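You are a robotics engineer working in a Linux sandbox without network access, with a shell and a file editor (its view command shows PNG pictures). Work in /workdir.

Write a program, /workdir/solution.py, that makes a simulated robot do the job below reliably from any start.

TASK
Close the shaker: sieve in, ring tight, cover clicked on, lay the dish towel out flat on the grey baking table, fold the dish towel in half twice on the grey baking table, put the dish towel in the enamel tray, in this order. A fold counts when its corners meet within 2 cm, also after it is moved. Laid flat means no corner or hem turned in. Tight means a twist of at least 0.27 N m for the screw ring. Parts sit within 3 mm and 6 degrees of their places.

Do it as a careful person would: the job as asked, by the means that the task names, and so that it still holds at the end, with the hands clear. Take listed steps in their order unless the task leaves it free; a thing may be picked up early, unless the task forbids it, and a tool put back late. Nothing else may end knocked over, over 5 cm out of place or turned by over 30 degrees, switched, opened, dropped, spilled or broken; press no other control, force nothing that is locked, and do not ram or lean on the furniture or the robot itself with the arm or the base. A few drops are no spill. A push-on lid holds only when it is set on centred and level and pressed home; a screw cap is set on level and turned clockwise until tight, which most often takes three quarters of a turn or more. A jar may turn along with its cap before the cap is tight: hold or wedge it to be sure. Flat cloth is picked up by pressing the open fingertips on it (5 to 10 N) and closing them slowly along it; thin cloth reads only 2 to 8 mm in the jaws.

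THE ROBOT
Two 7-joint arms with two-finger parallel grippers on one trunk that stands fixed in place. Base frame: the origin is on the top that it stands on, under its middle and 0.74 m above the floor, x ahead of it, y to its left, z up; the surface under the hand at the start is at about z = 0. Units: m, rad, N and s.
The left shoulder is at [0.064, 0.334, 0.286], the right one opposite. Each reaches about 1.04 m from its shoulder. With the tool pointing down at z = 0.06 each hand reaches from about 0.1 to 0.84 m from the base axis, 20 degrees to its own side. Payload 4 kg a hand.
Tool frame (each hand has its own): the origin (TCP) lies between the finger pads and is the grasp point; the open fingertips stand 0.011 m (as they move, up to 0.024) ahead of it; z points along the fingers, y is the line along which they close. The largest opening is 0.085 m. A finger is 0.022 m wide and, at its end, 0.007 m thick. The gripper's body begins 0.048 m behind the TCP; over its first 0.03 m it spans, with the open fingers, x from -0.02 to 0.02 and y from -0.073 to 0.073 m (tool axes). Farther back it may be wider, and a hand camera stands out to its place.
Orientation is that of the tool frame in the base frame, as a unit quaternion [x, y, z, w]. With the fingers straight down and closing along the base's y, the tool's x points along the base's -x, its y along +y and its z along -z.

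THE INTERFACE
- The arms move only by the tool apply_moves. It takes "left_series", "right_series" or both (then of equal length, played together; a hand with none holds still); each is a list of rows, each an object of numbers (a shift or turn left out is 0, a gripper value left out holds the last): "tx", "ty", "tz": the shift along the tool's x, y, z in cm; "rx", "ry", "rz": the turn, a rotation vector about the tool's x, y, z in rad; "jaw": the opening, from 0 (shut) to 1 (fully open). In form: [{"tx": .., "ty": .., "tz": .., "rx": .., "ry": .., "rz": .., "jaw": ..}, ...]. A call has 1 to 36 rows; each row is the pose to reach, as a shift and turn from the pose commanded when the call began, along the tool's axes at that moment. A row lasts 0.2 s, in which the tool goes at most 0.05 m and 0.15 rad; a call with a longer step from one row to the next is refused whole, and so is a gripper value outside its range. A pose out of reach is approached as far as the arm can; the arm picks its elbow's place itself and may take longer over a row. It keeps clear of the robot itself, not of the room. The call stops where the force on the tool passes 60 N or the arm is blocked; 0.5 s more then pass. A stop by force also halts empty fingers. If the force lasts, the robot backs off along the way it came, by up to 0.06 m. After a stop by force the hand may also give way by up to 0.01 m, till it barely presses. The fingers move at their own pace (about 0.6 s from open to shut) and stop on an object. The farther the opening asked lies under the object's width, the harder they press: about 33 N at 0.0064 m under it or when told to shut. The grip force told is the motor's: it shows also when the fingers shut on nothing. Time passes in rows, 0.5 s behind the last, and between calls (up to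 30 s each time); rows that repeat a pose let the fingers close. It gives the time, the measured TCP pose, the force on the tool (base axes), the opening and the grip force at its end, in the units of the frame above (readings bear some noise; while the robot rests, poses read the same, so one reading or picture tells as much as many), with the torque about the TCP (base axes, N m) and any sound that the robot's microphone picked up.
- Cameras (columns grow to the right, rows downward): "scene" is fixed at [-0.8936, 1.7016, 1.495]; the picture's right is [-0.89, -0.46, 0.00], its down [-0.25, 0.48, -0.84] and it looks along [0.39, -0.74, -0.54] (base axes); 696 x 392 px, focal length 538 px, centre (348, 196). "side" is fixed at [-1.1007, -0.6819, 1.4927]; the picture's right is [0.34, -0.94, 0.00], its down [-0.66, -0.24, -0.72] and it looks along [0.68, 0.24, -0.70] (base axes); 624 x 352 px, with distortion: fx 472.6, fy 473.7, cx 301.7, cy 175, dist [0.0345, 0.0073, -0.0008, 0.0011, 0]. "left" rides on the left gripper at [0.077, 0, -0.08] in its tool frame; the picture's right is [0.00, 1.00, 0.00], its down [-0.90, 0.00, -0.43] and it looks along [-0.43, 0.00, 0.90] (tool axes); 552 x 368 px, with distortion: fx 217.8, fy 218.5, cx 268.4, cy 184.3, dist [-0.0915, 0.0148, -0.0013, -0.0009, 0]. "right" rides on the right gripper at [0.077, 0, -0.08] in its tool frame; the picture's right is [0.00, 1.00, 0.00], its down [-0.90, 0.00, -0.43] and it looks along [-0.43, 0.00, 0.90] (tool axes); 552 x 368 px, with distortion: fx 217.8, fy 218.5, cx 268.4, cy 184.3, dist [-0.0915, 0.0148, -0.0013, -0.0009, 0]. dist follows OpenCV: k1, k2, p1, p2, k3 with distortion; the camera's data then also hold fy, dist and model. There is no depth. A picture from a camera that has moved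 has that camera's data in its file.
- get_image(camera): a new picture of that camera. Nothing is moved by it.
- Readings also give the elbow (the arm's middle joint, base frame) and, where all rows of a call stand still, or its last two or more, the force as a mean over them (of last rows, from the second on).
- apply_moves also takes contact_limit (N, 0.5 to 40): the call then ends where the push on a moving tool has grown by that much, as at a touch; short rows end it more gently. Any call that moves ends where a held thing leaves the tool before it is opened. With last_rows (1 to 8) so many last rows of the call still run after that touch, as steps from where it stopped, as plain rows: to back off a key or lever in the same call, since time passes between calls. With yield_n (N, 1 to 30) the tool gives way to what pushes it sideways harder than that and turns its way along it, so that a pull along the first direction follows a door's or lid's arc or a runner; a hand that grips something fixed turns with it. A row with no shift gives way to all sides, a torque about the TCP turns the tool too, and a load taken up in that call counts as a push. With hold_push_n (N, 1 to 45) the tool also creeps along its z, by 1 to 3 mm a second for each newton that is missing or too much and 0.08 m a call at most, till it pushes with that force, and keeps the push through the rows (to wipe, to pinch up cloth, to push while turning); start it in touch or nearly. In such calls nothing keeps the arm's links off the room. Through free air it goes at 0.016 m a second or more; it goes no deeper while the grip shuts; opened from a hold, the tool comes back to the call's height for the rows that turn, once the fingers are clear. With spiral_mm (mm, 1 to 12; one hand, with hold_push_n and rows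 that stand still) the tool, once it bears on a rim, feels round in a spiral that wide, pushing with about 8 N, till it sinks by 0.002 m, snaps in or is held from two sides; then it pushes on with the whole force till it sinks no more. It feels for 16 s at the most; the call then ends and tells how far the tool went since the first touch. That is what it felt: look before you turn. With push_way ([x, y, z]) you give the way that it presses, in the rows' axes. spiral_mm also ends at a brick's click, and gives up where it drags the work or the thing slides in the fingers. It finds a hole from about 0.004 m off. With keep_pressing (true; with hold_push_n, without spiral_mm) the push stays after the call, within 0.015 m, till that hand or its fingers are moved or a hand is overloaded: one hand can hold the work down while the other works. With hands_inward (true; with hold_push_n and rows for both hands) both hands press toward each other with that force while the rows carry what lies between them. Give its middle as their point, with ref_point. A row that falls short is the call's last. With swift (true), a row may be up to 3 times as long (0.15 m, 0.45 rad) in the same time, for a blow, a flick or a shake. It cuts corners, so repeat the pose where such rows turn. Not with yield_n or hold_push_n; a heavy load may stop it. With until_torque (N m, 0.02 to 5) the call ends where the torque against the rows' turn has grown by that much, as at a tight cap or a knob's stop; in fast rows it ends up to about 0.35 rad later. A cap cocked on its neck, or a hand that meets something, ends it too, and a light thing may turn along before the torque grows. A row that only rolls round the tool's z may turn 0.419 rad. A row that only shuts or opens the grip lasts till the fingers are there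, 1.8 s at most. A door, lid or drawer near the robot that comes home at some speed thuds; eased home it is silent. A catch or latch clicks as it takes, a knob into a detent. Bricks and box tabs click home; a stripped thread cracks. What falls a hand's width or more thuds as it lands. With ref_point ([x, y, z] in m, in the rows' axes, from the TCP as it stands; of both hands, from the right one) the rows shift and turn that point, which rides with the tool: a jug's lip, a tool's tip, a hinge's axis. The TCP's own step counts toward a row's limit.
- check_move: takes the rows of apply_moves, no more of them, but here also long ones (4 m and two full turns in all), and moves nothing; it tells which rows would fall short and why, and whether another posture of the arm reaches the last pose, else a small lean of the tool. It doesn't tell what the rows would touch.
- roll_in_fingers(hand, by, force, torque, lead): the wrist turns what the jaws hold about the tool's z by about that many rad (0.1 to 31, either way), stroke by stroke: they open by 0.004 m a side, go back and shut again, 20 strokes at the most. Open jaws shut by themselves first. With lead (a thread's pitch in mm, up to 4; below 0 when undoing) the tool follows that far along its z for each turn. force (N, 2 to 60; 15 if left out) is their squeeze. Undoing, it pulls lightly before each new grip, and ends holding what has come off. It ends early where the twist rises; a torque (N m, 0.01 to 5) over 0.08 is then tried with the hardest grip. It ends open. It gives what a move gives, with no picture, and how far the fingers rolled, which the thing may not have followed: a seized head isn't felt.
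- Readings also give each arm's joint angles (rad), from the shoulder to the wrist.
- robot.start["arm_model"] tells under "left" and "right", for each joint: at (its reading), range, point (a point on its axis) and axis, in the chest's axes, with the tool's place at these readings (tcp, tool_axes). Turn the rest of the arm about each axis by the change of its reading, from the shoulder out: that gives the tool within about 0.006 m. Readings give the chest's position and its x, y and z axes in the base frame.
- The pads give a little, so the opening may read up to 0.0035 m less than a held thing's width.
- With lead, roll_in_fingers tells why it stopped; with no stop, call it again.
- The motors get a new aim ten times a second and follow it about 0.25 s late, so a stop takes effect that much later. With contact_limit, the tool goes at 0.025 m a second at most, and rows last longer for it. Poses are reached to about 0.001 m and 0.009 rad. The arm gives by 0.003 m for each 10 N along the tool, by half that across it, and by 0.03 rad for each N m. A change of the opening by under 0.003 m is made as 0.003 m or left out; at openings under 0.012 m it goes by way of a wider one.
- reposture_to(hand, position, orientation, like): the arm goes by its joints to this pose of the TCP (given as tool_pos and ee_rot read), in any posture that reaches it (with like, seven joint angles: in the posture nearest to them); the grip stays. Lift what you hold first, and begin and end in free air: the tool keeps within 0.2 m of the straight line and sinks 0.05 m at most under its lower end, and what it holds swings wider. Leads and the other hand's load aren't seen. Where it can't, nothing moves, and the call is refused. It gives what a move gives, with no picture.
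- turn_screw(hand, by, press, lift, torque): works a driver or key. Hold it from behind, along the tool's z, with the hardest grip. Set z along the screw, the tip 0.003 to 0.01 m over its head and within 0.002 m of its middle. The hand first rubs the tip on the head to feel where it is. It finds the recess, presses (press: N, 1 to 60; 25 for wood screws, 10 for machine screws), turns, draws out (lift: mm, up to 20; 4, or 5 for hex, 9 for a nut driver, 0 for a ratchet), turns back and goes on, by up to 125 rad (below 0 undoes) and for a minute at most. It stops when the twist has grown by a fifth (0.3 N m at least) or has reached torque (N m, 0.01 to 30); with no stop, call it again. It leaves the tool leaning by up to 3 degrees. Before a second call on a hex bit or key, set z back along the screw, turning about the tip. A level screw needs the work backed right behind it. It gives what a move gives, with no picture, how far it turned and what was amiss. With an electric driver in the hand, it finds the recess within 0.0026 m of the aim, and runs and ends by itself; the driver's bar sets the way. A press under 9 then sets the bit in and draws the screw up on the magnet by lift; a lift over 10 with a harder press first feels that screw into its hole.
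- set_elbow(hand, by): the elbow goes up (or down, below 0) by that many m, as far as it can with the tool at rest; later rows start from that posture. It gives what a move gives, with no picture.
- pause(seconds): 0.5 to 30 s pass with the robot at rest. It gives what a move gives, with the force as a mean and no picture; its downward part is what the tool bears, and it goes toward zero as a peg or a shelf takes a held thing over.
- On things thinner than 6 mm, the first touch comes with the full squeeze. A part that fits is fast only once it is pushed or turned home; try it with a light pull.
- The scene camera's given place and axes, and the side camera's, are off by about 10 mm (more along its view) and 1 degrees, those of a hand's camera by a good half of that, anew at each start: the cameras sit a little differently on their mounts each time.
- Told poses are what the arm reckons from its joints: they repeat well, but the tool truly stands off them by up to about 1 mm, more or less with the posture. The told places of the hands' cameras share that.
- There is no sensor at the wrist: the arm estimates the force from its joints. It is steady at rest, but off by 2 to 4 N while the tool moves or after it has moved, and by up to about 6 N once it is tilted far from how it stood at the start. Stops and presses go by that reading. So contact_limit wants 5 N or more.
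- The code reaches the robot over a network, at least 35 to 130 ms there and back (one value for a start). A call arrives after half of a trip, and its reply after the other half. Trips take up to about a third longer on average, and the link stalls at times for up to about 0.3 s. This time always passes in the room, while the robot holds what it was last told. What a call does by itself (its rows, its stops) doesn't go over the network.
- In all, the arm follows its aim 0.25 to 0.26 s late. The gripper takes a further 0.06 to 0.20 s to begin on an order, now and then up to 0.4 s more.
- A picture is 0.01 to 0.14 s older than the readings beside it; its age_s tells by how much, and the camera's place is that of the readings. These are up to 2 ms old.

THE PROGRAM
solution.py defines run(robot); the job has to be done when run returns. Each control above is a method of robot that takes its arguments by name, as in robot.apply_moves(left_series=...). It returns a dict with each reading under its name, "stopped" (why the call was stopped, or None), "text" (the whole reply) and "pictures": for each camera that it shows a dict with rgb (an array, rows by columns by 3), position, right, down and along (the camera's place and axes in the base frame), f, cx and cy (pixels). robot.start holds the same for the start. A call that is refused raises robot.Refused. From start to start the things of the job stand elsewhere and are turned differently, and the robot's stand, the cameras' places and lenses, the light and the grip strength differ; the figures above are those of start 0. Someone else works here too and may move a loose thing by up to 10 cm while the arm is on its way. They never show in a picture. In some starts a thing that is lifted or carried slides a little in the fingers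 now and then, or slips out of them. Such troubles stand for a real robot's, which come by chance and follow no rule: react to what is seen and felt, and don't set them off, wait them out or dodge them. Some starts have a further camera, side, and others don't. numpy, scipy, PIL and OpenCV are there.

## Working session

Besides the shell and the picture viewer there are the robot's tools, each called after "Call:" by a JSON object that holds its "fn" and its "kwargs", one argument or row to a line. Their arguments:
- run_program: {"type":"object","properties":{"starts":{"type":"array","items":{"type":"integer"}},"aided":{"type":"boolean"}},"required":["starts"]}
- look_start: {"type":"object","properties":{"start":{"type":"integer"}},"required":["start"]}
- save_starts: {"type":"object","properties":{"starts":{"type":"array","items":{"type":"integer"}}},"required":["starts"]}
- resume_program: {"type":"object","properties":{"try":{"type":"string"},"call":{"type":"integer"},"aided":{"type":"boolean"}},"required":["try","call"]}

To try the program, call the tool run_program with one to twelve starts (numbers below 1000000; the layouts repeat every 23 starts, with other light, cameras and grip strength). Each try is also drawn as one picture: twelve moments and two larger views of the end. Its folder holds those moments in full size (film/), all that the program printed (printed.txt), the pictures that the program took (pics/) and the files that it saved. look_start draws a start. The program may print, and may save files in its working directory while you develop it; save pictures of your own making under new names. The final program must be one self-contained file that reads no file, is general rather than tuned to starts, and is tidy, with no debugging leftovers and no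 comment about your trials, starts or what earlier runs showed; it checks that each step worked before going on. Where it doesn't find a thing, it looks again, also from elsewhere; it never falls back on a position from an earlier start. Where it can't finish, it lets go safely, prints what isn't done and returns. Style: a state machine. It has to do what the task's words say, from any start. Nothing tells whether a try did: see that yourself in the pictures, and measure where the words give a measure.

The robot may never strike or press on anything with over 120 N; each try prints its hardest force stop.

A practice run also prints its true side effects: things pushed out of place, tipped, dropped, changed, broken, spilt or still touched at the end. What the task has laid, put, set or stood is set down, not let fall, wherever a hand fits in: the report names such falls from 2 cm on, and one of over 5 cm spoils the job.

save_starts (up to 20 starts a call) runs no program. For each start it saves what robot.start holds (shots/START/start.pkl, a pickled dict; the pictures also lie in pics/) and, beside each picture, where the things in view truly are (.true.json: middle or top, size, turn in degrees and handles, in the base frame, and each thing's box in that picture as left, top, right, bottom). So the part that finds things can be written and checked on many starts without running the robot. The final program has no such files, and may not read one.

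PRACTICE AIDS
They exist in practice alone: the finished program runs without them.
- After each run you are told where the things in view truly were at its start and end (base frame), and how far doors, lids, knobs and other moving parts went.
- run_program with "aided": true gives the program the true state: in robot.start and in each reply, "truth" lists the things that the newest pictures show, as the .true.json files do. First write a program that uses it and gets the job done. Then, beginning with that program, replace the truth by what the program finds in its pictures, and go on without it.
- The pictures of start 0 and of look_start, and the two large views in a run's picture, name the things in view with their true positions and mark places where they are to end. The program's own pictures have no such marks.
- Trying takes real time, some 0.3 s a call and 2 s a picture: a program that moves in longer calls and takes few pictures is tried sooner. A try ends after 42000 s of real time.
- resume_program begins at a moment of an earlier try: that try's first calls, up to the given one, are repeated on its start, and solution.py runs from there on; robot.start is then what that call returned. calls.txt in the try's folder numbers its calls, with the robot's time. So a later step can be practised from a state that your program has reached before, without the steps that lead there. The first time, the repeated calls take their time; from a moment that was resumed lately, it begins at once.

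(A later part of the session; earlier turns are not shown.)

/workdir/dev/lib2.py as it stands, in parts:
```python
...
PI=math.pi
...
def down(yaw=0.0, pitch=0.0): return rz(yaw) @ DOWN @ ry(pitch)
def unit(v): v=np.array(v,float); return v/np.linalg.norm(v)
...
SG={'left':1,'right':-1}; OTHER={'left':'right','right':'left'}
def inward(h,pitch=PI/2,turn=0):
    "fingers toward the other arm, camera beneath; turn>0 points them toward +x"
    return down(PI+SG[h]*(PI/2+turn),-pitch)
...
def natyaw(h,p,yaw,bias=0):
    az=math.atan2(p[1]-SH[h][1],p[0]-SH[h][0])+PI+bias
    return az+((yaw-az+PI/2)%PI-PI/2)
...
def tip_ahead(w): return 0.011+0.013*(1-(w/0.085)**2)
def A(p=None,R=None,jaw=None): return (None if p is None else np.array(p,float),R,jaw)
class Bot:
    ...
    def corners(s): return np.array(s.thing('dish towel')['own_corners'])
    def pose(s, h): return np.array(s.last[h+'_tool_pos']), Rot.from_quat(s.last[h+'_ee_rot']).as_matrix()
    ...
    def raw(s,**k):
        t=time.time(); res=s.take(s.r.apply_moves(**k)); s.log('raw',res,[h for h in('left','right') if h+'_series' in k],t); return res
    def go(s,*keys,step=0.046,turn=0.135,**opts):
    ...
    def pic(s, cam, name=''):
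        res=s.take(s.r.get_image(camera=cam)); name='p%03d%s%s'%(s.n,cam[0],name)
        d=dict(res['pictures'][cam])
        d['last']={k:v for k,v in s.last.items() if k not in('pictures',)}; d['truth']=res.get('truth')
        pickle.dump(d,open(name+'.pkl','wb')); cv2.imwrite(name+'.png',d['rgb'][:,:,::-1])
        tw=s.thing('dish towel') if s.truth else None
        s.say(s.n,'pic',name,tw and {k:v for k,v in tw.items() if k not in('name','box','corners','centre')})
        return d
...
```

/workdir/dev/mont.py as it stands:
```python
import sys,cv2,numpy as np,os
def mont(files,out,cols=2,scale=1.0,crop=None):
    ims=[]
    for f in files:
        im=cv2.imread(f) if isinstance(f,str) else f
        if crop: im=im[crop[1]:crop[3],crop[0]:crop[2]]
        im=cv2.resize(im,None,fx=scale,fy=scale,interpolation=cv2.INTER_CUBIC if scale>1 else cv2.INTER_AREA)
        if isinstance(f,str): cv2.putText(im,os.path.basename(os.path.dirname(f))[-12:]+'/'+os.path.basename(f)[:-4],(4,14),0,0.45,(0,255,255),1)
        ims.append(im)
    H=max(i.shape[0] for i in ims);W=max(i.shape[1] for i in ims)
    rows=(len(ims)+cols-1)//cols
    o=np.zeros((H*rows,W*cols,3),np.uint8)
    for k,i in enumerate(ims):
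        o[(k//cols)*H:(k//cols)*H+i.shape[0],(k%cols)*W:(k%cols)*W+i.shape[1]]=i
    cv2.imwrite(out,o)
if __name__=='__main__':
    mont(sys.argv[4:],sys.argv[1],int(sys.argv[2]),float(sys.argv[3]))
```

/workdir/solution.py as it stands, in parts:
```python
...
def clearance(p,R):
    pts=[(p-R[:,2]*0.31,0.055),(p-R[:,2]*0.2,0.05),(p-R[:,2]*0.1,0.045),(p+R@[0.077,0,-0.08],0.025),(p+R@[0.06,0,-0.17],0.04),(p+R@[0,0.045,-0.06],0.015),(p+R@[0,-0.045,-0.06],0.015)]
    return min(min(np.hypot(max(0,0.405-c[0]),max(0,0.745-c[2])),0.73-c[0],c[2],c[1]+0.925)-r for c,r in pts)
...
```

View /workdir/v/m.png

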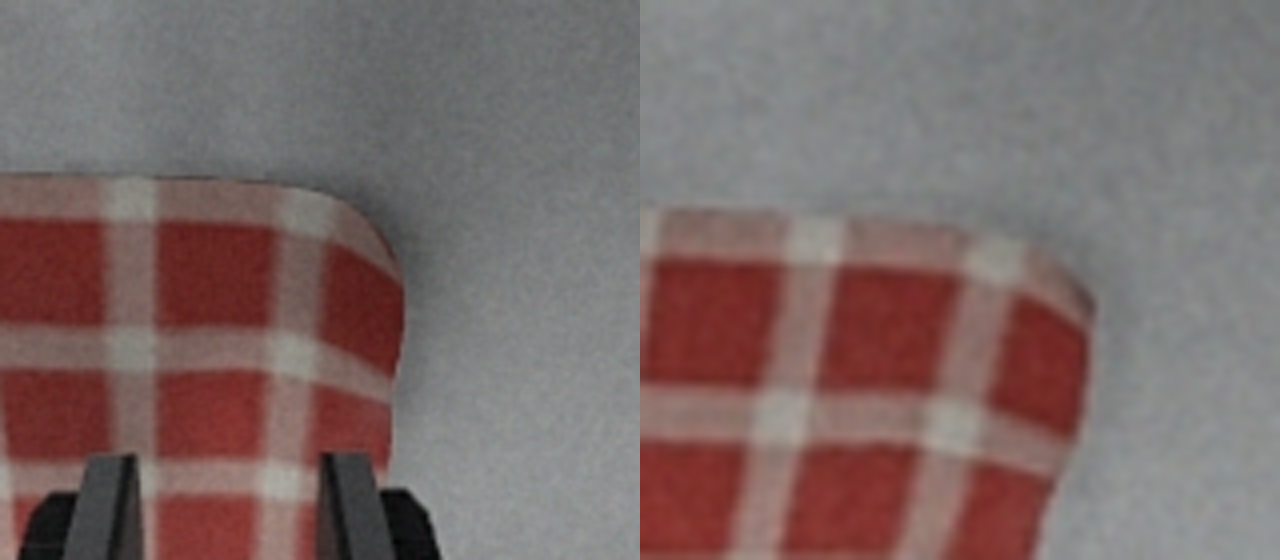

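```bash
cd /workdir; cat >> dev/lib2.py <<'E'
    def fold(b,spots,d,D,w=0.04,inset=0.006,tilt=0.6,apex=0.12,reach=0.026,tag='',pics=True):
        "spots: hem points; d: way of the fold; D: hem to hem"
        d=np.array([d[0],d[1],0.]); Z=np.array([0,0,1.]); ax=np.cross(Z,d)
        P={h:np.array([v[0],v[1],0.]) for h,v in spots.items()}
        R={h:down(natyaw(h,P[h]+d*D/2,math.atan2(d[1],d[0])+PI/2)) for h in P}
        T=lambda a:Rot.from_rotvec(ax*a).as_matrix()
        def snap(n):
            if pics:
                for h in P: b.pic(h,tag+n)
        b.go({h:A(P[h]+d*inset+Z*0.08,R[h],w/0.085) for h in P},{h:A(P[h]+d*inset+Z*(tip_ahead(w)+0.004)) for h in P})
        b.raw(**{h+'_series':[{}]*2+[{'jaw':0.2},{'jaw':0}] for h in P},hold_push_n=7); snap('shut')
        def tip(h,s,z,a): return A(P[h]+d*s+Z*z-T(a)@R[h][:,2]*0.024,T(a)@R[h],0)
        b.go({h:tip(h,inset+0.03,0.04,0) for h in P},{h:tip(h,D/2,apex,tilt/2) for h in P}); snap('apex')
        b.go({h:tip(h,D-reach-0.04,0.05,tilt) for h in P},{h:tip(h,D-reach,0.014,tilt) for h in P}); snap('end')
        b.go({h:A(jaw=0.25) for h in P},{h:A() for h in P}); snap('open')
        b.go({h:A(b.pose(h)[0]+d*0.03+Z*0.015) for h in P},{h:A(b.pose(h)[0]+d*0.04+Z*0.08) for h in P}); snap('free')
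E
cat dev/lib2.py > solution.py; cat >> solution.py <<'E'
def run(robot):
    b=Bot(robot); b.pic('scene'); c=b.corners()[:,:2]
    e=unit(c[1]-c[0]); d=np.array([-e[1],e[0]])
    b.fold({'left':c[1]-e*0.018,'right':c[0]+e*0.018},d,0.336,tag='1')
    b.go({'left':A([0.40,0.36,0.25],inward('left',0.0),1),'right':A([0.40,-0.1,0.25],inward('right',0.0),1)})
    b.pic('right','top'); b.pic('left','top'); c=b.corners()[:,:2]
    b.fold({'right':(c[1]+c[2])/2-d*0.082},-e,0.494,apex=0.17,tag='2')
    b.go({'right':A([0.40,-0.2,0.25],inward('right',0.0),1)}); b.pic('right','top')
E
```

```text
(no output)
```

Call:
{"fn": "resume_program", "kwargs": {
  "try": "runs/009_start0",
  "call": 69,
  "aided": true
}}

```text
start 0: the program crashed; ended at 105 s after 3 calls; force stops 0; side effects: none; picture: runs/010_start0/film.png
truly, at the start (base frame, m): sieve top middle [0.218, 0.227, 0.022], turned -108.0 degrees; screw ring middle [0.04, 0.197, 0.02], turned 28.0 degrees; dust cover middle [0.08, 0.115, 0.019], turned -90.0 degrees; dish towel middle [0.241, -0.214, 0.027], its own corners [[0.339, -0.291, 0.001], [0.203, -0.223, 0.001], [0.115, -0.237, 0.003], [0.339, -0.244, 0.043]], 16% lying open; grey baking table top [0.33, -0.23, 0.0], turned 90.0 degrees; towel tray top [0.156, -0.574, 0.004], turned -103.0 degrees; enamel tray middle [0.156, -0.574, 0.014], turned -103.0 degrees
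truly, at the end (base frame, m): sieve top middle [0.218, 0.227, 0.022], turned -108.0 degrees; screw ring middle [0.04, 0.197, 0.02], turned 28.0 degrees; dust cover middle [0.08, 0.115, 0.019], turned -90.0 degrees; dish towel middle [0.464, -0.007, 0.001], its own corners [[0.627, -0.261, 0.001], [0.637, 0.233, 0.001], [0.301, 0.244, 0.001], [0.291, -0.233, 0.013]], 100% lying open; grey baking table top [0.33, -0.23, 0.0], turned 90.0 degrees; towel tray top [0.156, -0.574, 0.004], turned -103.0 degrees; shaker can middle [0.195, 0.125, 0.055], turned -90.0 degrees
Traceback (most recent call last):
  File "solution.py", line 142, in run
    b.fold({'left':c[1]-e*0.018,'right':c[0]+e*0.018},d,0.336,tag='1')
    ~~~~~~^^^^^^^^^^^^^^^^^^^^^^^^^^^^^^^^^^^^^^^^^^^^^^^^^^^^^^^^^^^^
  File "solution.py", line 132, in fold
    b.go({h:A(P[h]+d*inset+Z*0.08,R[h],w/0.085) for h in P},{h:A(P[h]+d*inset+Z*(tip_ahead(w)+0.004)) for h in P})
    ~~~~^^^^^^^^^^^^^^^^^^^^^^^^^^^^^^^^^^^^^^^^^^^^^^^^^^^^^^^^^^^^^^^^^^^^^^^^^^^^^^^^^^^^^^^^^^^^^^^^^^^^^^^^^^
  File "solution.py", line 104, in go
    s.say(res['left_joint angles'],res['right_joint angles']); s.pic('scene','err'); raise RuntimeError('stopped')
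                                                                                     ^^^^^^^^^^^^^^^^^^^^^^^^^^^^^
RuntimeError: stopped
```

```bash
cd /workdir; cat runs/010_start0/log.txt; python3 dev/mont.py v/m.png 3 0.9 runs/010_start0/p0*[r]*.png
```

```text
1 pic p001s {'top_z': 0.013, 'own_corners': [[0.627, -0.261, 0.001], [0.637, 0.233, 0.001], [0.301, 0.244, 0.001], [0.291, -0.233, 0.013]], 'lies_open': 1.0}
2 go t=104.6(20) l [0.584, 0.217, 0.132] F[0.4, 0.3, 0.1] w0.0403 g0 r [0.58, -0.236, 0.129] F[-0.7, -0.2, -0.1] w0.0403 g0
    | left hand out of reach, approached as far as the arm can: row 18 (row 18: joint 7 at its end (1 is at the shoulder); short by 0.004 m and 0.052 rad)
[0.836, 1.422, 1.902, 1.463, -1.449, 1.909, -3.056] [0.176, 0.688, -0.005, 1.464, 0.01, 0.993, 0.452]
3 pic p003serr {'top_z': 0.013, 'own_corners': [[0.627, -0.261, 0.001], [0.637, 0.233, 0.001], [0.301, 0.244, 0.001], [0.291, -0.233, 0.013]], 'lies_open': 1.0}
```

```bash
cd /workdir; python3 - <<'E'
s=open('dev/lib2.py').read()
s=s.replace("math.atan2(d[1],d[0])+PI/2)) for h in P}","math.atan2(d[1],d[0])+PI/2,SG[h]*bias)) for h in P}").replace("tag='',pics=True)","tag='',pics=True,bias=0.8)")
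open('dev/lib2.py','w').write(s)
E
cat dev/lib2.py > solution.py; cat >> solution.py <<'E'
def run(robot):
    b=Bot(robot); b.pic('scene'); c=b.corners()[:,:2]
    e=unit(c[1]-c[0]); d=np.array([-e[1],e[0]])
    b.fold({'left':c[1]-e*0.018,'right':c[0]+e*0.018},d,0.336,tag='1')
    b.go({'left':A([0.42,0.36,0.25],inward('left',0.0),1),'right':A([0.40,-0.1,0.25],inward('right',0.0),1)})
    b.pic('right','top'); b.pic('left','top'); c=b.corners()[:,:2]
    b.go({'left':A([0.42,0.50,0.25])})
    b.fold({'right':(c[1]+c[2])/2-d*0.082},-e,0.494,apex=0.17,tag='2',bias=0)
    b.go({'right':A([0.40,-0.2,0.25],inward('right',0.0),1)}); b.pic('right','top')
E
```

```text
(no output)
```

Call:
{"fn": "resume_program", "kwargs": {
  "try": "runs/009_start0",
  "call": 69,
  "aided": true
}}

```text
start 0: the program crashed; ended at 110 s after 7 calls; force stops 0; side effects: none; picture: runs/011_start0/film.png
truly, at the start (base frame, m): sieve top middle [0.218, 0.227, 0.022], turned -108.0 degrees; screw ring middle [0.04, 0.197, 0.02], turned 28.0 degrees; dust cover middle [0.08, 0.115, 0.019], turned -90.0 degrees; dish towel middle [0.241, -0.214, 0.027], its own corners [[0.339, -0.291, 0.001], [0.203, -0.223, 0.001], [0.115, -0.237, 0.003], [0.339, -0.244, 0.043]], 16% lying open; grey baking table top [0.33, -0.23, 0.0], turned 90.0 degrees; towel tray top [0.156, -0.574, 0.004], turned -103.0 degrees; enamel tray middle [0.156, -0.574, 0.014], turned -103.0 degrees
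truly, at the end (base frame, m): sieve top middle [0.218, 0.227, 0.022], turned -108.0 degrees; screw ring middle [0.04, 0.197, 0.02], turned 28.0 degrees; dust cover middle [0.08, 0.115, 0.019], turned -90.0 degrees; dish towel middle [0.473, -0.004, 0.001], its own corners [[0.639, -0.258, 0.001], [0.649, 0.232, 0.001], [0.312, 0.251, 0.001], [0.302, -0.235, 0.012]], 100% lying open; grey baking table top [0.33, -0.23, 0.0], turned 90.0 degrees; towel tray top [0.156, -0.574, 0.004], turned -103.0 degrees; shaker can middle [0.195, 0.125, 0.055], turned -90.0 degrees
Traceback (most recent call last):
  File "solution.py", line 142, in run
    b.fold({'left':c[1]-e*0.018,'right':c[0]+e*0.018},d,0.336,tag='1')
    ~~~~~~^^^^^^^^^^^^^^^^^^^^^^^^^^^^^^^^^^^^^^^^^^^^^^^^^^^^^^^^^^^^
  File "solution.py", line 135, in fold
    b.go({h:tip(h,inset+0.03,0.04,0) for h in P},{h:tip(h,D/2,apex,tilt/2) for h in P}); snap('apex')
    ~~~~^^^^^^^^^^^^^^^^^^^^^^^^^^^^^^^^^^^^^^^^^^^^^^^^^^^^^^^^^^^^^^^^^^^^^^^^^^^^^^^
  File "solution.py", line 104, in go
    s.say(res['left_joint angles'],res['right_joint angles']); s.pic('scene','err'); raise RuntimeError('stopped')
                                                                                     ^^^^^^^^^^^^^^^^^^^^^^^^^^^^^
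RuntimeError: stopped
```

```bash
cd /workdir; cat runs/011_start0/log.txt; python3 dev/mont.py v/m.png 3 0.9 runs/011_start0/p0??r*.png
```

```text
1 pic p001s {'top_z': 0.013, 'own_corners': [[0.627, -0.261, 0.001], [0.637, 0.233, 0.001], [0.301, 0.244, 0.001], [0.291, -0.233, 0.013]], 'lies_open': 1.0}
2 go t=102.4(11) l [0.63, 0.217, 0.025] F[-0.5, -0.7, 0.5] w0.0403 g0 r [0.621, -0.244, 0.025] F[0.6, 0.4, 1.4] w0.0403 g0
3 raw t=108.9(77) l [0.632, 0.216, 0.026] F[0.9, -1.1, 5.5] w0.0008 g32 r [0.622, -0.242, 0.025] F[-1.1, -0.1, 7.8] w0.0000 g12
4 pic p004l1shut {'top_z': 0.015, 'own_corners': [[0.639, -0.258, 0.001], [0.648, 0.229, 0.001], [0.311, 0.252, 0.001], [0.302, -0.235, 0.012]], 'lies_open': 0.98}
5 pic p005r1shut {'top_z': 0.014, 'own_corners': [[0.639, -0.258, 0.001], [0.648, 0.229, 0.001], [0.311, 0.252, 0.001], [0.302, -0.235, 0.012]], 'lies_open': 0.98}
6 go t=110.1(11) l [0.58, 0.217, 0.07] F[-0.4, -0.2, 0.9] w0.0000 g26 r [0.571, -0.243, 0.072] F[0.7, 0.1, 0.3] w0.0000 g12
    | stopped in row 3 (left hand): the held thing left the tool; the commanded pose is now the measured one
[0.473, 0.78, 0.428, 1.573, -0.394, 0.831, -1.454] [0.461, 0.766, 0.471, 1.616, -0.429, 0.827, -1.414]
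7 pic p007serr {'top_z': 0.012, 'own_corners': [[0.639, -0.258, 0.001], [0.649, 0.232, 0.001], [0.312, 0.251, 0.001], [0.302, -0.235, 0.012]], 'lies_open': 1.0}
```

```bash
cd /workdir; python3 dev/mont.py v/m.png 2 1.3 runs/011_start0/p004*.png runs/011_start0/p005*.png runs/008_start0/p008*.png runs/008_start0/p012*.png
```

```text
(no output)
```

View /workdir/v/m.png

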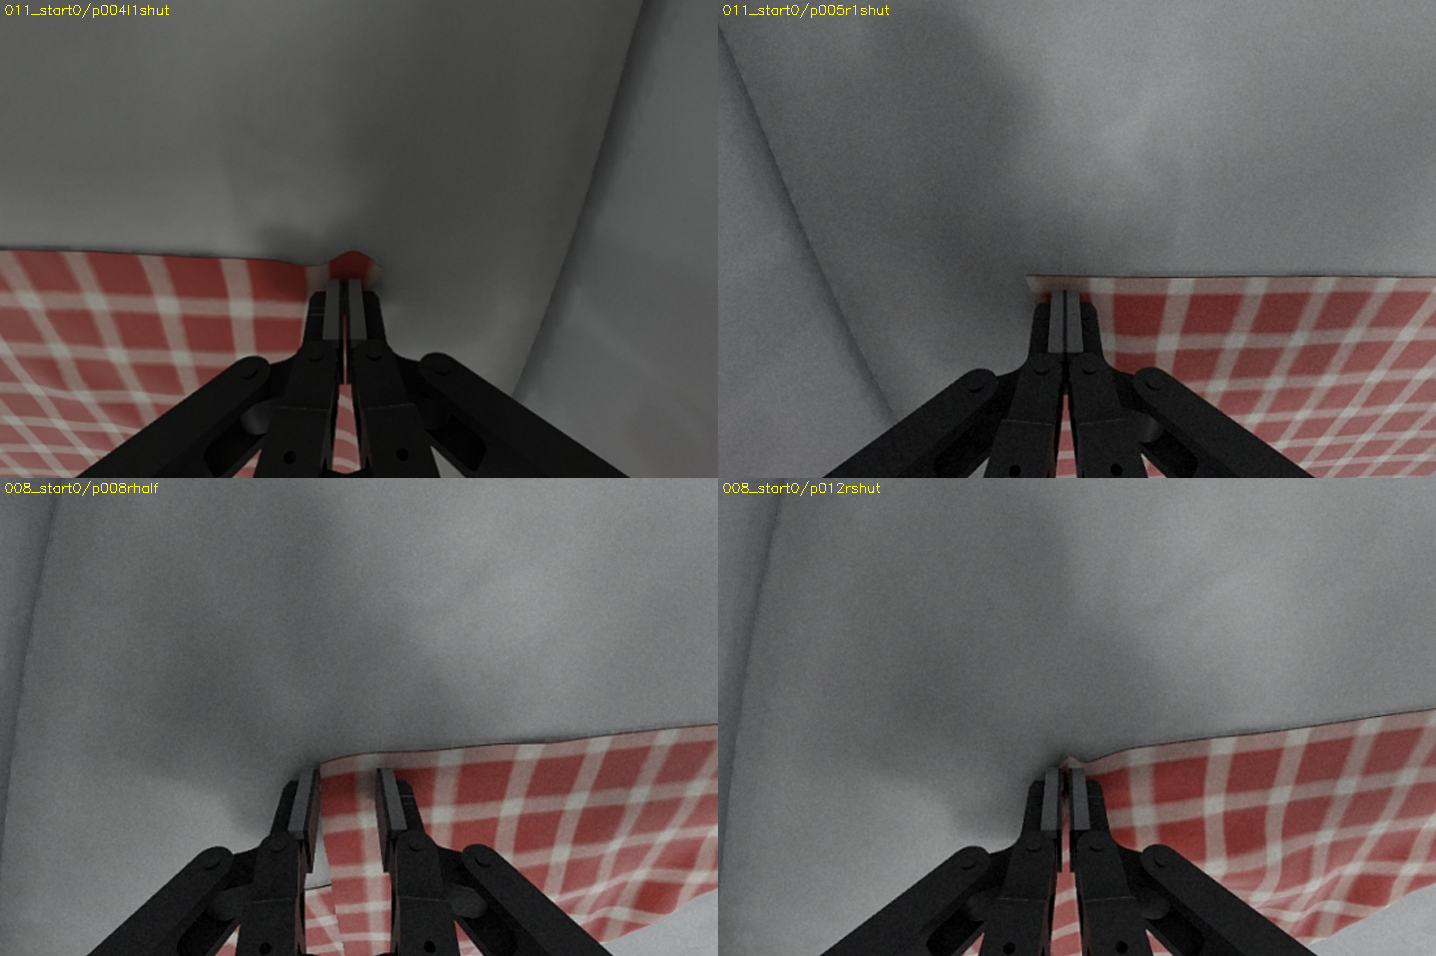

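```bash
cd /workdir; cat dev/lib2.py > solution.py; cat >> solution.py <<'E'
def run(robot):
    b=Bot(robot); b.pic('scene'); c=b.corners(); c[:,2]=0
    e=unit(c[1]-c[0]); d=np.array([-e[1],e[0],0]); Z=np.array([0,0,1.]); D=0.336; w=0.03
    yaw=math.atan2(e[1],e[0])
    G={'left':c[1]-e*0.018+d*0.022,'right':c[0]+e*0.022+d*0.015}
    E={'left':G['left']+d*(D-0.022-0.035),'right':G['right']+d*(D-0.03-0.008)-e*0.0}
    R={'left':down(yaw+PI),'right':down(yaw+PI/2,-0.15)}
    def snap(n):
        for h in G: b.pic(h,n)
    b.go({'right':A([0.5,-0.24,0.15],R['right'])})
    b.go({h:A(G[h]+Z*0.08,R[h],w/0.085) for h in G},{h:A(G[h]+Z*(tip_ahead(w)+0.004)) for h in G})
    b.raw(**{h+'_series':[{}]*2+[{'jaw':0.15},{'jaw':0}] for h in G},hold_push_n=7); snap('shut')
    R['right']=down(yaw+PI/2)
    b.go({h:A(G[h]+d*0.03+Z*0.06,jaw=0) for h in G},{h:A((G[h]+E[h])/2+Z*0.14,R[h]) for h in G}); snap('apex')
    b.go({h:A(E[h]-d*0.04+Z*0.075) for h in G},{h:A(E[h]+Z*0.035) for h in G}); snap('end')
    b.go({h:A(jaw=0.3) for h in G},{h:A() for h in G}); snap('open')
    b.go({h:A(E[h]+d*0.02+Z*0.05) for h in G},{h:A(E[h]+d*0.02+Z*0.11) for h in G}); snap('free')
    b.go({'left':A([0.42,0.25,0.22],jaw=1),'right':A([0.42,-0.15,0.22],inward('right',0.0),1)}); snap('top')
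E
```

```text
(no output)
```

Call:
{"fn": "resume_program", "kwargs": {
  "try": "runs/009_start0",
  "call": 69,
  "aided": true
}}

```text
start 0: the program crashed; ended at 103 s after 2 calls; force stops 0; side effects: none; picture: runs/012_start0/film.png
truly, at the start (base frame, m): sieve top middle [0.218, 0.227, 0.022], turned -108.0 degrees; screw ring middle [0.04, 0.197, 0.02], turned 28.0 degrees; dust cover middle [0.08, 0.115, 0.019], turned -90.0 degrees; dish towel middle [0.241, -0.214, 0.027], its own corners [[0.339, -0.291, 0.001], [0.203, -0.223, 0.001], [0.115, -0.237, 0.003], [0.339, -0.244, 0.043]], 16% lying open; grey baking table top [0.33, -0.23, 0.0], turned 90.0 degrees; towel tray top [0.156, -0.574, 0.004], turned -103.0 degrees; enamel tray middle [0.156, -0.574, 0.014], turned -103.0 degrees
truly, at the end (base frame, m): sieve top middle [0.218, 0.227, 0.022], turned -108.0 degrees; screw ring middle [0.04, 0.197, 0.02], turned 28.0 degrees; dust cover middle [0.08, 0.115, 0.019], turned -90.0 degrees; dish towel middle [0.464, -0.007, 0.001], its own corners [[0.627, -0.261, 0.001], [0.637, 0.233, 0.001], [0.301, 0.244, 0.001], [0.291, -0.233, 0.013]], 100% lying open; grey baking table top [0.33, -0.23, 0.0], turned 90.0 degrees; towel tray top [0.156, -0.574, 0.004], turned -103.0 degrees; shaker can middle [0.195, 0.125, 0.055], turned -90.0 degrees; small drying board middle [0.135, 0.16, 0.006], turned -90.0 degrees
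Traceback (most recent call last):
  File "solution.py", line 149, in run
    b.go({h:A(G[h]+Z*0.08,R[h],w/0.085) for h in G},{h:A(G[h]+Z*(tip_ahead(w)+0.004)) for h in G})
    ~~~~^^^^^^^^^^^^^^^^^^^^^^^^^^^^^^^^^^^^^^^^^^^^^^^^^^^^^^^^^^^^^^^^^^^^^^^^^^^^^^^^^^^^^^^^^^
  File "solution.py", line 91, in go
    if clearance(p,R)<0.01: raise RuntimeError('clearance %s %s %.3f'%(h,p,clearance(p,R)))
                            ^^^^^^^^^^^^^^^^^^^^^^^^^^^^^^^^^^^^^^^^^^^^^^^^^^^^^^^^^^^^^^^
RuntimeError: clearance right [ 0.61244833 -0.23870092  0.08      ] -0.007
```

```bash
cd /workdir; cat runs/012_start0/log.txt; python3 dev/mont.py v/m.png 4 0.85 runs/012_start0/p0??[lr]*.png
```

```text
1 pic p001s {'top_z': 0.013, 'own_corners': [[0.627, -0.261, 0.001], [0.637, 0.233, 0.001], [0.301, 0.244, 0.001], [0.291, -0.233, 0.013]], 'lies_open': 1.0}
2 go t=103.4(9) r [0.5, -0.24, 0.15] F[-1.9, -0.4, -0.9] w0.0851 g0[ WARN:0@0.015] global loadsave.cpp:275 findDecoder imread_('runs/012_start0/p0??[lr]*.png'): can't open/read file: check file path/integrity
Traceback (most recent call last):
  File "/workdir/dev/mont.py", line 17, in <module>
    mont(sys.argv[4:],sys.argv[1],int(sys.argv[2]),float(sys.argv[3]))
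    ~~~~^^^^^^^^^^^^^^^^^^^^^^^^^^^^^^^^^^^^^^^^^^^^^^^^^^^^^^^^^^^^^^
  File "/workdir/dev/mont.py", line 7, in mont
    im=cv2.resize(im,None,fx=scale,fy=scale,interpolation=cv2.INTER_CUBIC if scale>1 else cv2.INTER_AREA)
cv2.error: OpenCV(4.12.0) /io/opencv/modules/imgproc/src/resize.cpp:4208: error: (-215:Assertion failed) !ssize.empty() in function 'resize'
```

View /workdir/v/m.png

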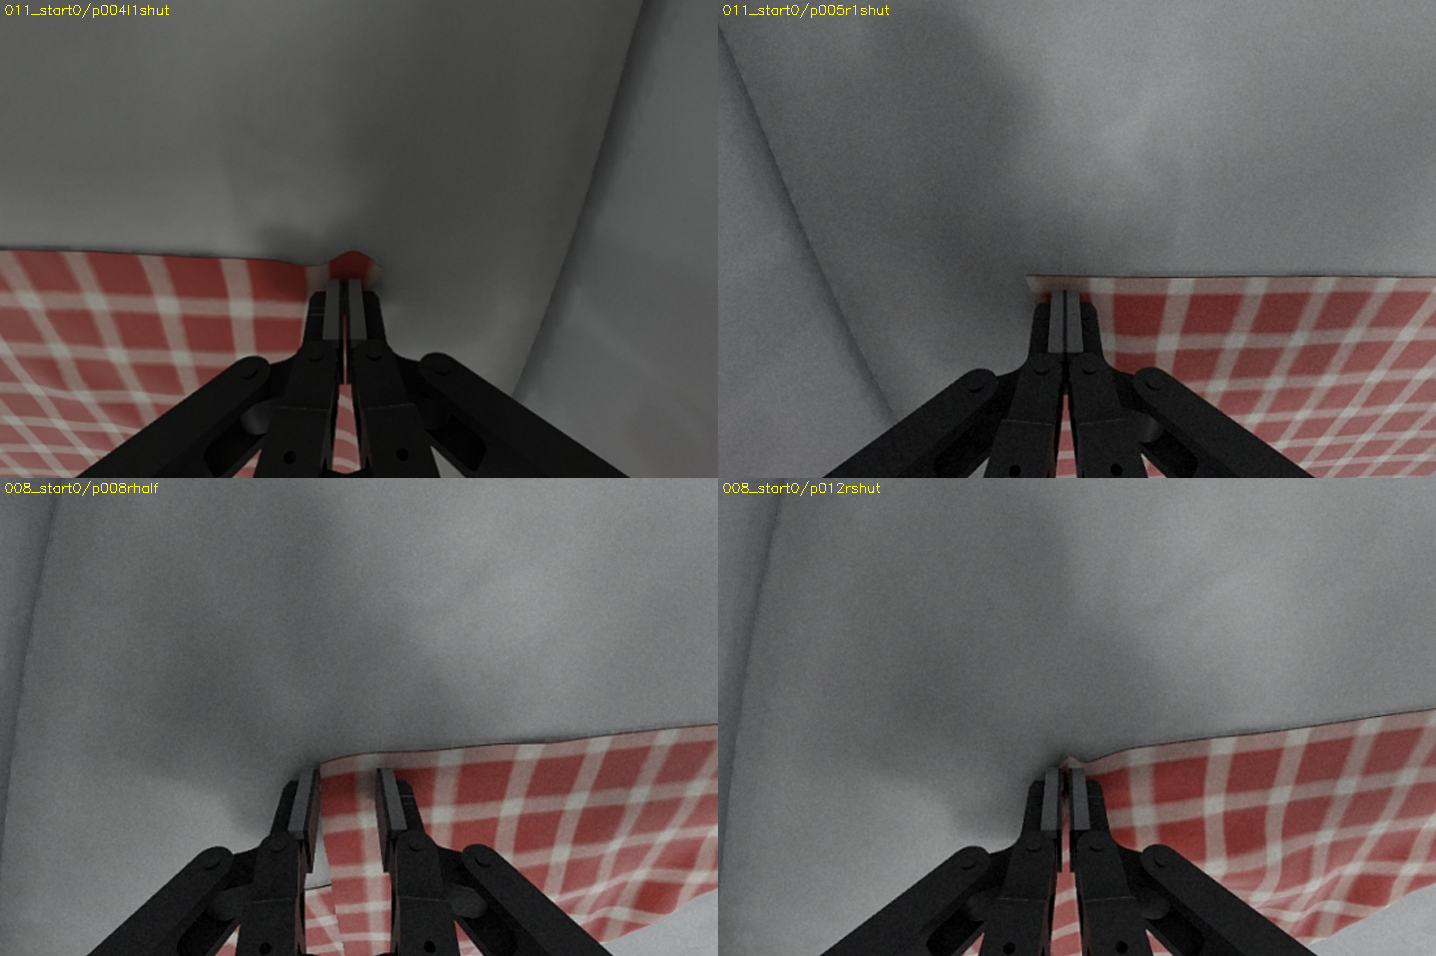

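```bash
cd /workdir; sed -i 's/down(yaw+PI\/2,-0.15)/down(yaw+PI\/2,0.15)/' solution.py; python3 -c "
from solution import *
print(clearance(np.array([0.6125,-0.24,0.03]),down(PI,0.15)))"
```

```text
0.028319677596812552
```

Call:
{"fn": "resume_program", "kwargs": {
  "try": "runs/009_start0",
  "call": 69,
  "aided": true
}}

```text
start 0: the program crashed; ended at 114 s after 8 calls; force stops 0; side effects: dish towel is still touched; picture: runs/013_start0/film.png
truly, at the start (base frame, m): sieve top middle [0.218, 0.227, 0.022], turned -108.0 degrees; screw ring middle [0.04, 0.197, 0.02], turned 28.0 degrees; dust cover middle [0.08, 0.115, 0.019], turned -90.0 degrees; dish towel middle [0.241, -0.214, 0.027], its own corners [[0.339, -0.291, 0.001], [0.203, -0.223, 0.001], [0.115, -0.237, 0.003], [0.339, -0.244, 0.043]], 16% lying open; grey baking table top [0.33, -0.23, 0.0], turned 90.0 degrees; towel tray top [0.156, -0.574, 0.004], turned -103.0 degrees; enamel tray middle [0.156, -0.574, 0.014], turned -103.0 degrees
truly, at the end (base frame, m): sieve top middle [0.218, 0.227, 0.022], turned -108.0 degrees; screw ring middle [0.04, 0.197, 0.02], turned 28.0 degrees; dust cover middle [0.08, 0.115, 0.019], turned -90.0 degrees; dish towel middle [0.465, -0.013, 0.004], its own corners [[0.578, -0.24, 0.038], [0.653, 0.208, 0.001], [0.31, 0.246, 0.001], [0.298, -0.239, 0.013]], 93% lying open; grey baking table top [0.33, -0.23, 0.0], turned 90.0 degrees; towel tray top [0.156, -0.574, 0.004], turned -103.0 degrees; shaker can middle [0.195, 0.125, 0.055], turned -90.0 degrees; small drying board middle [0.135, 0.16, 0.006], turned -90.0 degrees
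Traceback (most recent call last):
  File "solution.py", line 152, in run
    b.go({h:A(G[h]+d*0.03+Z*0.06,jaw=0) for h in G},{h:A((G[h]+E[h])/2+Z*0.14,R[h]) for h in G}); snap('apex')
    ~~~~^^^^^^^^^^^^^^^^^^^^^^^^^^^^^^^^^^^^^^^^^^^^^^^^^^^^^^^^^^^^^^^^^^^^^^^^^^^^^^^^^^^^^^^^
  File "solution.py", line 104, in go
    s.say(res['left_joint angles'],res['right_joint angles']); s.pic('scene','err'); raise RuntimeError('stopped')
                                                                                     ^^^^^^^^^^^^^^^^^^^^^^^^^^^^^
RuntimeError: stopped
```

```bash
cd /workdir; cat runs/013_start0/log.txt; rm v/m.png; python3 dev/mont.py v/m.png 4 0.85 runs/013_start0/p0??[lr]*.png
```

```text
1 pic p001s {'top_z': 0.013, 'own_corners': [[0.627, -0.261, 0.001], [0.637, 0.233, 0.001], [0.301, 0.244, 0.001], [0.291, -0.233, 0.013]], 'lies_open': 1.0}
2 go t=103.4(10) r [0.5, -0.241, 0.15] F[-1.8, -0.3, -0.4] w0.0851 g0
3 go t=105.7(9) l [0.614, 0.217, 0.027] F[0.3, 1.0, 1.8] w0.0304 g0 r [0.613, -0.239, 0.027] F[-0.5, -0.3, 1.1] w0.0301 g0
4 raw t=112.5(68) l [0.616, 0.216, 0.026] F[-0.3, -1.9, 7.1] w0.0016 g2 r [0.615, -0.237, 0.026] F[-0.8, 1.8, 7.2] w0.0024 g7
5 pic p005lshut {'top_z': 0.014, 'own_corners': [[0.629, -0.237, 0.001], [0.646, 0.225, 0.001], [0.305, 0.245, 0.001], [0.298, -0.239, 0.012]], 'lies_open': 0.97}
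6 pic p006rshut {'top_z': 0.014, 'own_corners': [[0.629, -0.237, 0.001], [0.646, 0.225, 0.001], [0.305, 0.245, 0.001], [0.298, -0.239, 0.012]], 'lies_open': 0.97}
7 go t=113.7(11) l [0.568, 0.217, 0.068] F[0.3, 1.1, 1.3] w0.0000 g26 r [0.565, -0.239, 0.067] F[-0.1, 0.8, 0.5] w0.0024 g6
    | stopped in row 3 (left hand): the held thing left the tool; the commanded pose is now the measured one
[0.471, 0.785, 0.426, 1.573, -0.389, 0.866, -1.457] [0.286, 0.688, 0.138, 1.742, -0.101, 0.592, -0.124]
8 pic p008serr {'top_z': 0.053, 'own_corners': [[0.578, -0.24, 0.038], [0.653, 0.208, 0.001], [0.31, 0.246, 0.001], [0.298, -0.239, 0.013]], 'lies_open': 0.93}
```

View /workdir/v/m.png

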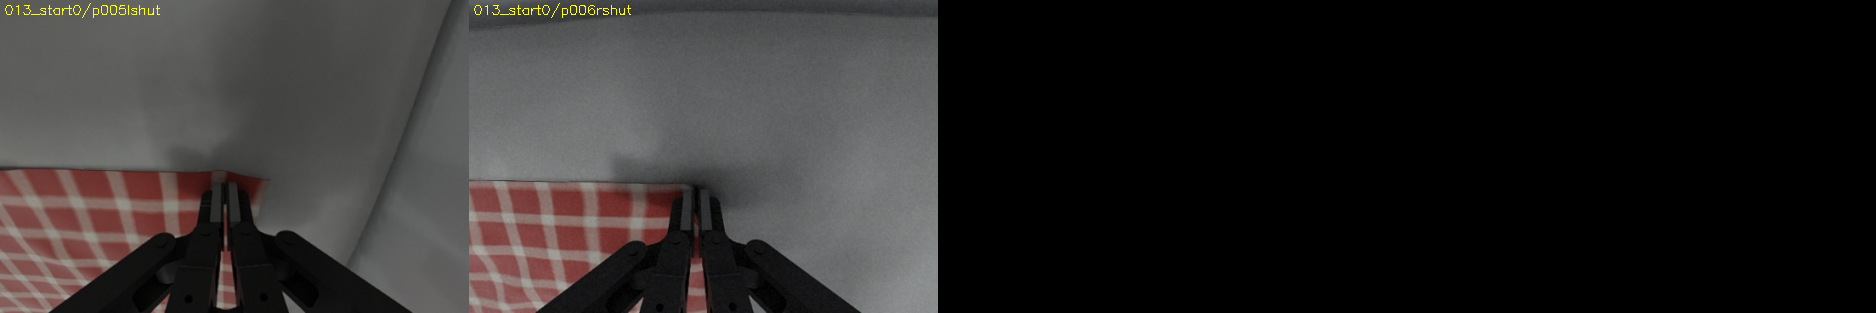

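```bash
cd /workdir; cat dev/lib2.py > solution.py; cat >> solution.py <<'E'
def run(robot):
    b=Bot(robot); b.pic('scene'); c=b.corners(); c[:,2]=0
    e=unit(c[1]-c[0]); d=np.array([-e[1],e[0],0]); Z=np.array([0,0,1.]); D=0.336; w=0.04
    yaw=math.atan2(e[1],e[0])
    G={'left':c[1]-e*0.028+d*0.015,'right':c[0]+e*0.028+d*0.015}
    E={h:G[h]+d*(D-0.03-0.012) for h in G}
    R={h:down(yaw+PI/2,0.15) for h in G}
    def snap(n):
        for h in G: b.pic(h,n)
    b.go({h:A([0.5,SG[h]*0.23,0.15],R[h]) for h in G},{h:A(G[h]+Z*0.08,R[h],w/0.085) for h in G},{h:A(G[h]+Z*(tip_ahead(w)+0.004)) for h in G})
    b.raw(**{h+'_series':[{}]*2+[{'jaw':0.35},{'jaw':0.25},{'jaw':0.15}] for h in G},hold_push_n=7); snap('near')
    b.raw(**{h+'_series':[{'jaw':0}] for h in G}); snap('shut')
    R={h:down(yaw+PI/2) for h in G}
    b.go({h:A(G[h]+d*0.03+Z*0.06,jaw=0) for h in G},{h:A((G[h]+E[h])/2+Z*0.14,R[h]) for h in G}); snap('apex')
    b.go({h:A(E[h]-d*0.04+Z*0.075) for h in G},{h:A(E[h]+Z*0.037) for h in G}); snap('end')
    b.go({h:A(jaw=0.3) for h in G},{h:A() for h in G}); snap('open')
    b.go({h:A(E[h]+d*0.02+Z*0.05) for h in G},{h:A(E[h]+d*0.02+Z*0.11) for h in G}); snap('free')
    b.go({h:A([0.36,SG[h]*0.15,0.22],jaw=1) for h in G}); snap('top')
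E
```

```text
(no output)
```

Call:
{"fn": "resume_program", "kwargs": {
  "try": "runs/009_start0",
  "call": 69,
  "aided": true
}}

```text
start 0: the program ran to its end; ended at 123 s after 23 calls; force stops 0; side effects: none; picture: runs/014_start0/film.png
truly, at the start (base frame, m): sieve top middle [0.218, 0.227, 0.022], turned -108.0 degrees; screw ring middle [0.04, 0.197, 0.02], turned 28.0 degrees; dust cover middle [0.08, 0.115, 0.019], turned -90.0 degrees; dish towel middle [0.241, -0.214, 0.027], its own corners [[0.339, -0.291, 0.001], [0.203, -0.223, 0.001], [0.115, -0.237, 0.003], [0.339, -0.244, 0.043]], 16% lying open; grey baking table top [0.33, -0.23, 0.0], turned 90.0 degrees; towel tray top [0.156, -0.574, 0.004], turned -103.0 degrees; enamel tray middle [0.156, -0.574, 0.014], turned -103.0 degrees
truly, at the end (base frame, m): sieve top middle [0.218, 0.227, 0.022], turned -108.0 degrees; screw ring middle [0.04, 0.197, 0.02], turned 28.0 degrees; dust cover middle [0.08, 0.115, 0.019], turned -90.0 degrees; dish towel middle [0.355, -0.005, 0.003], its own corners [[0.331, -0.252, 0.005], [0.323, 0.232, 0.004], [0.303, 0.248, 0.001], [0.291, -0.238, 0.011]], 42% lying open; grey baking table top [0.33, -0.23, 0.0], turned 90.0 degrees; towel tray top [0.156, -0.574, 0.004], turned -103.0 degrees; shaker can middle [0.195, 0.125, 0.055], turned -90.0 degrees; small drying board middle [0.135, 0.16, 0.006], turned -90.0 degrees
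```

```bash
cd /workdir; cat runs/014_start0/log.txt; rm v/m.png; python3 dev/mont.py v/m.png 4 0.85 runs/014_start0/p0??[lr]*.png
```

```text
1 pic p001s {'top_z': 0.013, 'own_corners': [[0.627, -0.261, 0.001], [0.637, 0.233, 0.001], [0.301, 0.244, 0.001], [0.291, -0.233, 0.013]], 'lies_open': 1.0}
2 go t=104.4(13) l [0.622, 0.206, 0.026] F[0.0, -0.1, 2.8] w0.0403 g0 r [0.614, -0.232, 0.026] F[-0.8, -0.1, 0.2] w0.0403 g0
3 raw t=107.3(32) l [0.623, 0.204, 0.027] F[-0.7, -2.1, 7.6] w0.0099 g2 r [0.615, -0.231, 0.027] F[-0.3, 1.5, 7.7] w0.0112 g1
4 pic p004lnear {'top_z': 0.014, 'own_corners': [[0.621, -0.258, 0.001], [0.637, 0.224, 0.001], [0.305, 0.247, 0.001], [0.307, -0.239, 0.012]], 'lies_open': 0.96}
5 pic p005rnear {'top_z': 0.014, 'own_corners': [[0.621, -0.258, 0.001], [0.637, 0.224, 0.001], [0.305, 0.247, 0.001], [0.307, -0.239, 0.012]], 'lies_open': 0.96}
6 raw t=112.9(71) l [0.623, 0.204, 0.027] F[-0.9, -2.6, 7.9] w0.0029 g9 r [0.614, -0.23, 0.026] F[0.4, 3.3, 7.5] w0.0019 g12
7 pic p007lshut {'top_z': 0.015, 'own_corners': [[0.617, -0.25, 0.001], [0.636, 0.223, 0.001], [0.306, 0.247, 0.001], [0.309, -0.24, 0.012]], 'lies_open': 0.95}
8 pic p008rshut {'top_z': 0.015, 'own_corners': [[0.617, -0.25, 0.001], [0.636, 0.223, 0.001], [0.306, 0.247, 0.001], [0.309, -0.24, 0.012]], 'lies_open': 0.95}
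9 go t=115.0(24) l [0.472, 0.206, 0.136] F[-0.7, -3.5, 0.2] w0.0024 g8 r [0.465, -0.228, 0.137] F[-0.4, 5.1, 1.4] w0.0019 g12
10 pic p010lapex {'top_z': 0.126, 'own_corners': [[0.476, -0.25, 0.1], [0.461, 0.22, 0.09], [0.306, 0.247, 0.001], [0.306, -0.239, 0.012]], 'lies_open': 0.52}
11 pic p011rapex {'top_z': 0.126, 'own_corners': [[0.476, -0.25, 0.1], [0.461, 0.22, 0.09], [0.306, 0.247, 0.001], [0.306, -0.239, 0.012]], 'lies_open': 0.52}
12 go t=116.9(24) l [0.328, 0.211, 0.038] F[-0.8, -7.0, 0.1] w0.0029 g9 r [0.32, -0.227, 0.037] F[0.9, 7.9, 1.3] w0.0019 g12
13 pic p013lend {'top_z': 0.028, 'own_corners': [[0.337, -0.25, 0.012], [0.323, 0.233, 0.005], [0.303, 0.248, 0.001], [0.294, -0.24, 0.011]], 'lies_open': 0.42}
14 pic p014rend {'top_z': 0.028, 'own_corners': [[0.336, -0.25, 0.012], [0.323, 0.233, 0.005], [0.303, 0.248, 0.001], [0.294, -0.24, 0.011]], 'lies_open': 0.42}
15 go t=119.5(28) l [0.327, 0.208, 0.038] F[-0.4, 1.1, 0.5] w0.0253 g0 r [0.321, -0.224, 0.037] F[-0.1, 1.1, 1.2] w0.0259 g0
16 pic p016lopen {'top_z': 0.025, 'own_corners': [[0.339, -0.254, 0.004], [0.323, 0.232, 0.004], [0.303, 0.248, 0.001], [0.292, -0.238, 0.011]], 'lies_open': 0.42}
17 pic p017ropen {'top_z': 0.025, 'own_corners': [[0.339, -0.254, 0.004], [0.323, 0.232, 0.004], [0.303, 0.248, 0.001], [0.292, -0.238, 0.011]], 'lies_open': 0.42}
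18 go t=120.8(9) l [0.308, 0.217, 0.11] F[-0.1, -0.3, 0.4] w0.0253 g0 r [0.296, -0.232, 0.11] F[-1.3, 1.1, -0.8] w0.0259 g0
19 pic p019lfree {'top_z': 0.025, 'own_corners': [[0.331, -0.252, 0.005], [0.323, 0.232, 0.004], [0.303, 0.248, 0.001], [0.291, -0.238, 0.011]], 'lies_open': 0.42}
20 pic p020rfree {'top_z': 0.025, 'own_corners': [[0.331, -0.252, 0.005], [0.323, 0.232, 0.004], [0.303, 0.248, 0.001], [0.291, -0.238, 0.011]], 'lies_open': 0.42}
21 go t=122.6(7) l [0.361, 0.15, 0.22] F[-0.8, 0.6, -0.2] w0.0851 g0 r [0.361, -0.148, 0.219] F[0.0, 0.1, 0.1] w0.0851 g0
22 pic p022ltop {'top_z': 0.025, 'own_corners': [[0.331, -0.252, 0.005], [0.323, 0.232, 0.004], [0.303, 0.248, 0.001], [0.291, -0.238, 0.011]], 'lies_open': 0.42}
23 pic p023rtop {'top_z': 0.025, 'own_corners': [[0.331, -0.252, 0.005], [0.323, 0.232, 0.004], [0.303, 0.248, 0.001], [0.291, -0.238, 0.011]], 'lies_open': 0.42}
```

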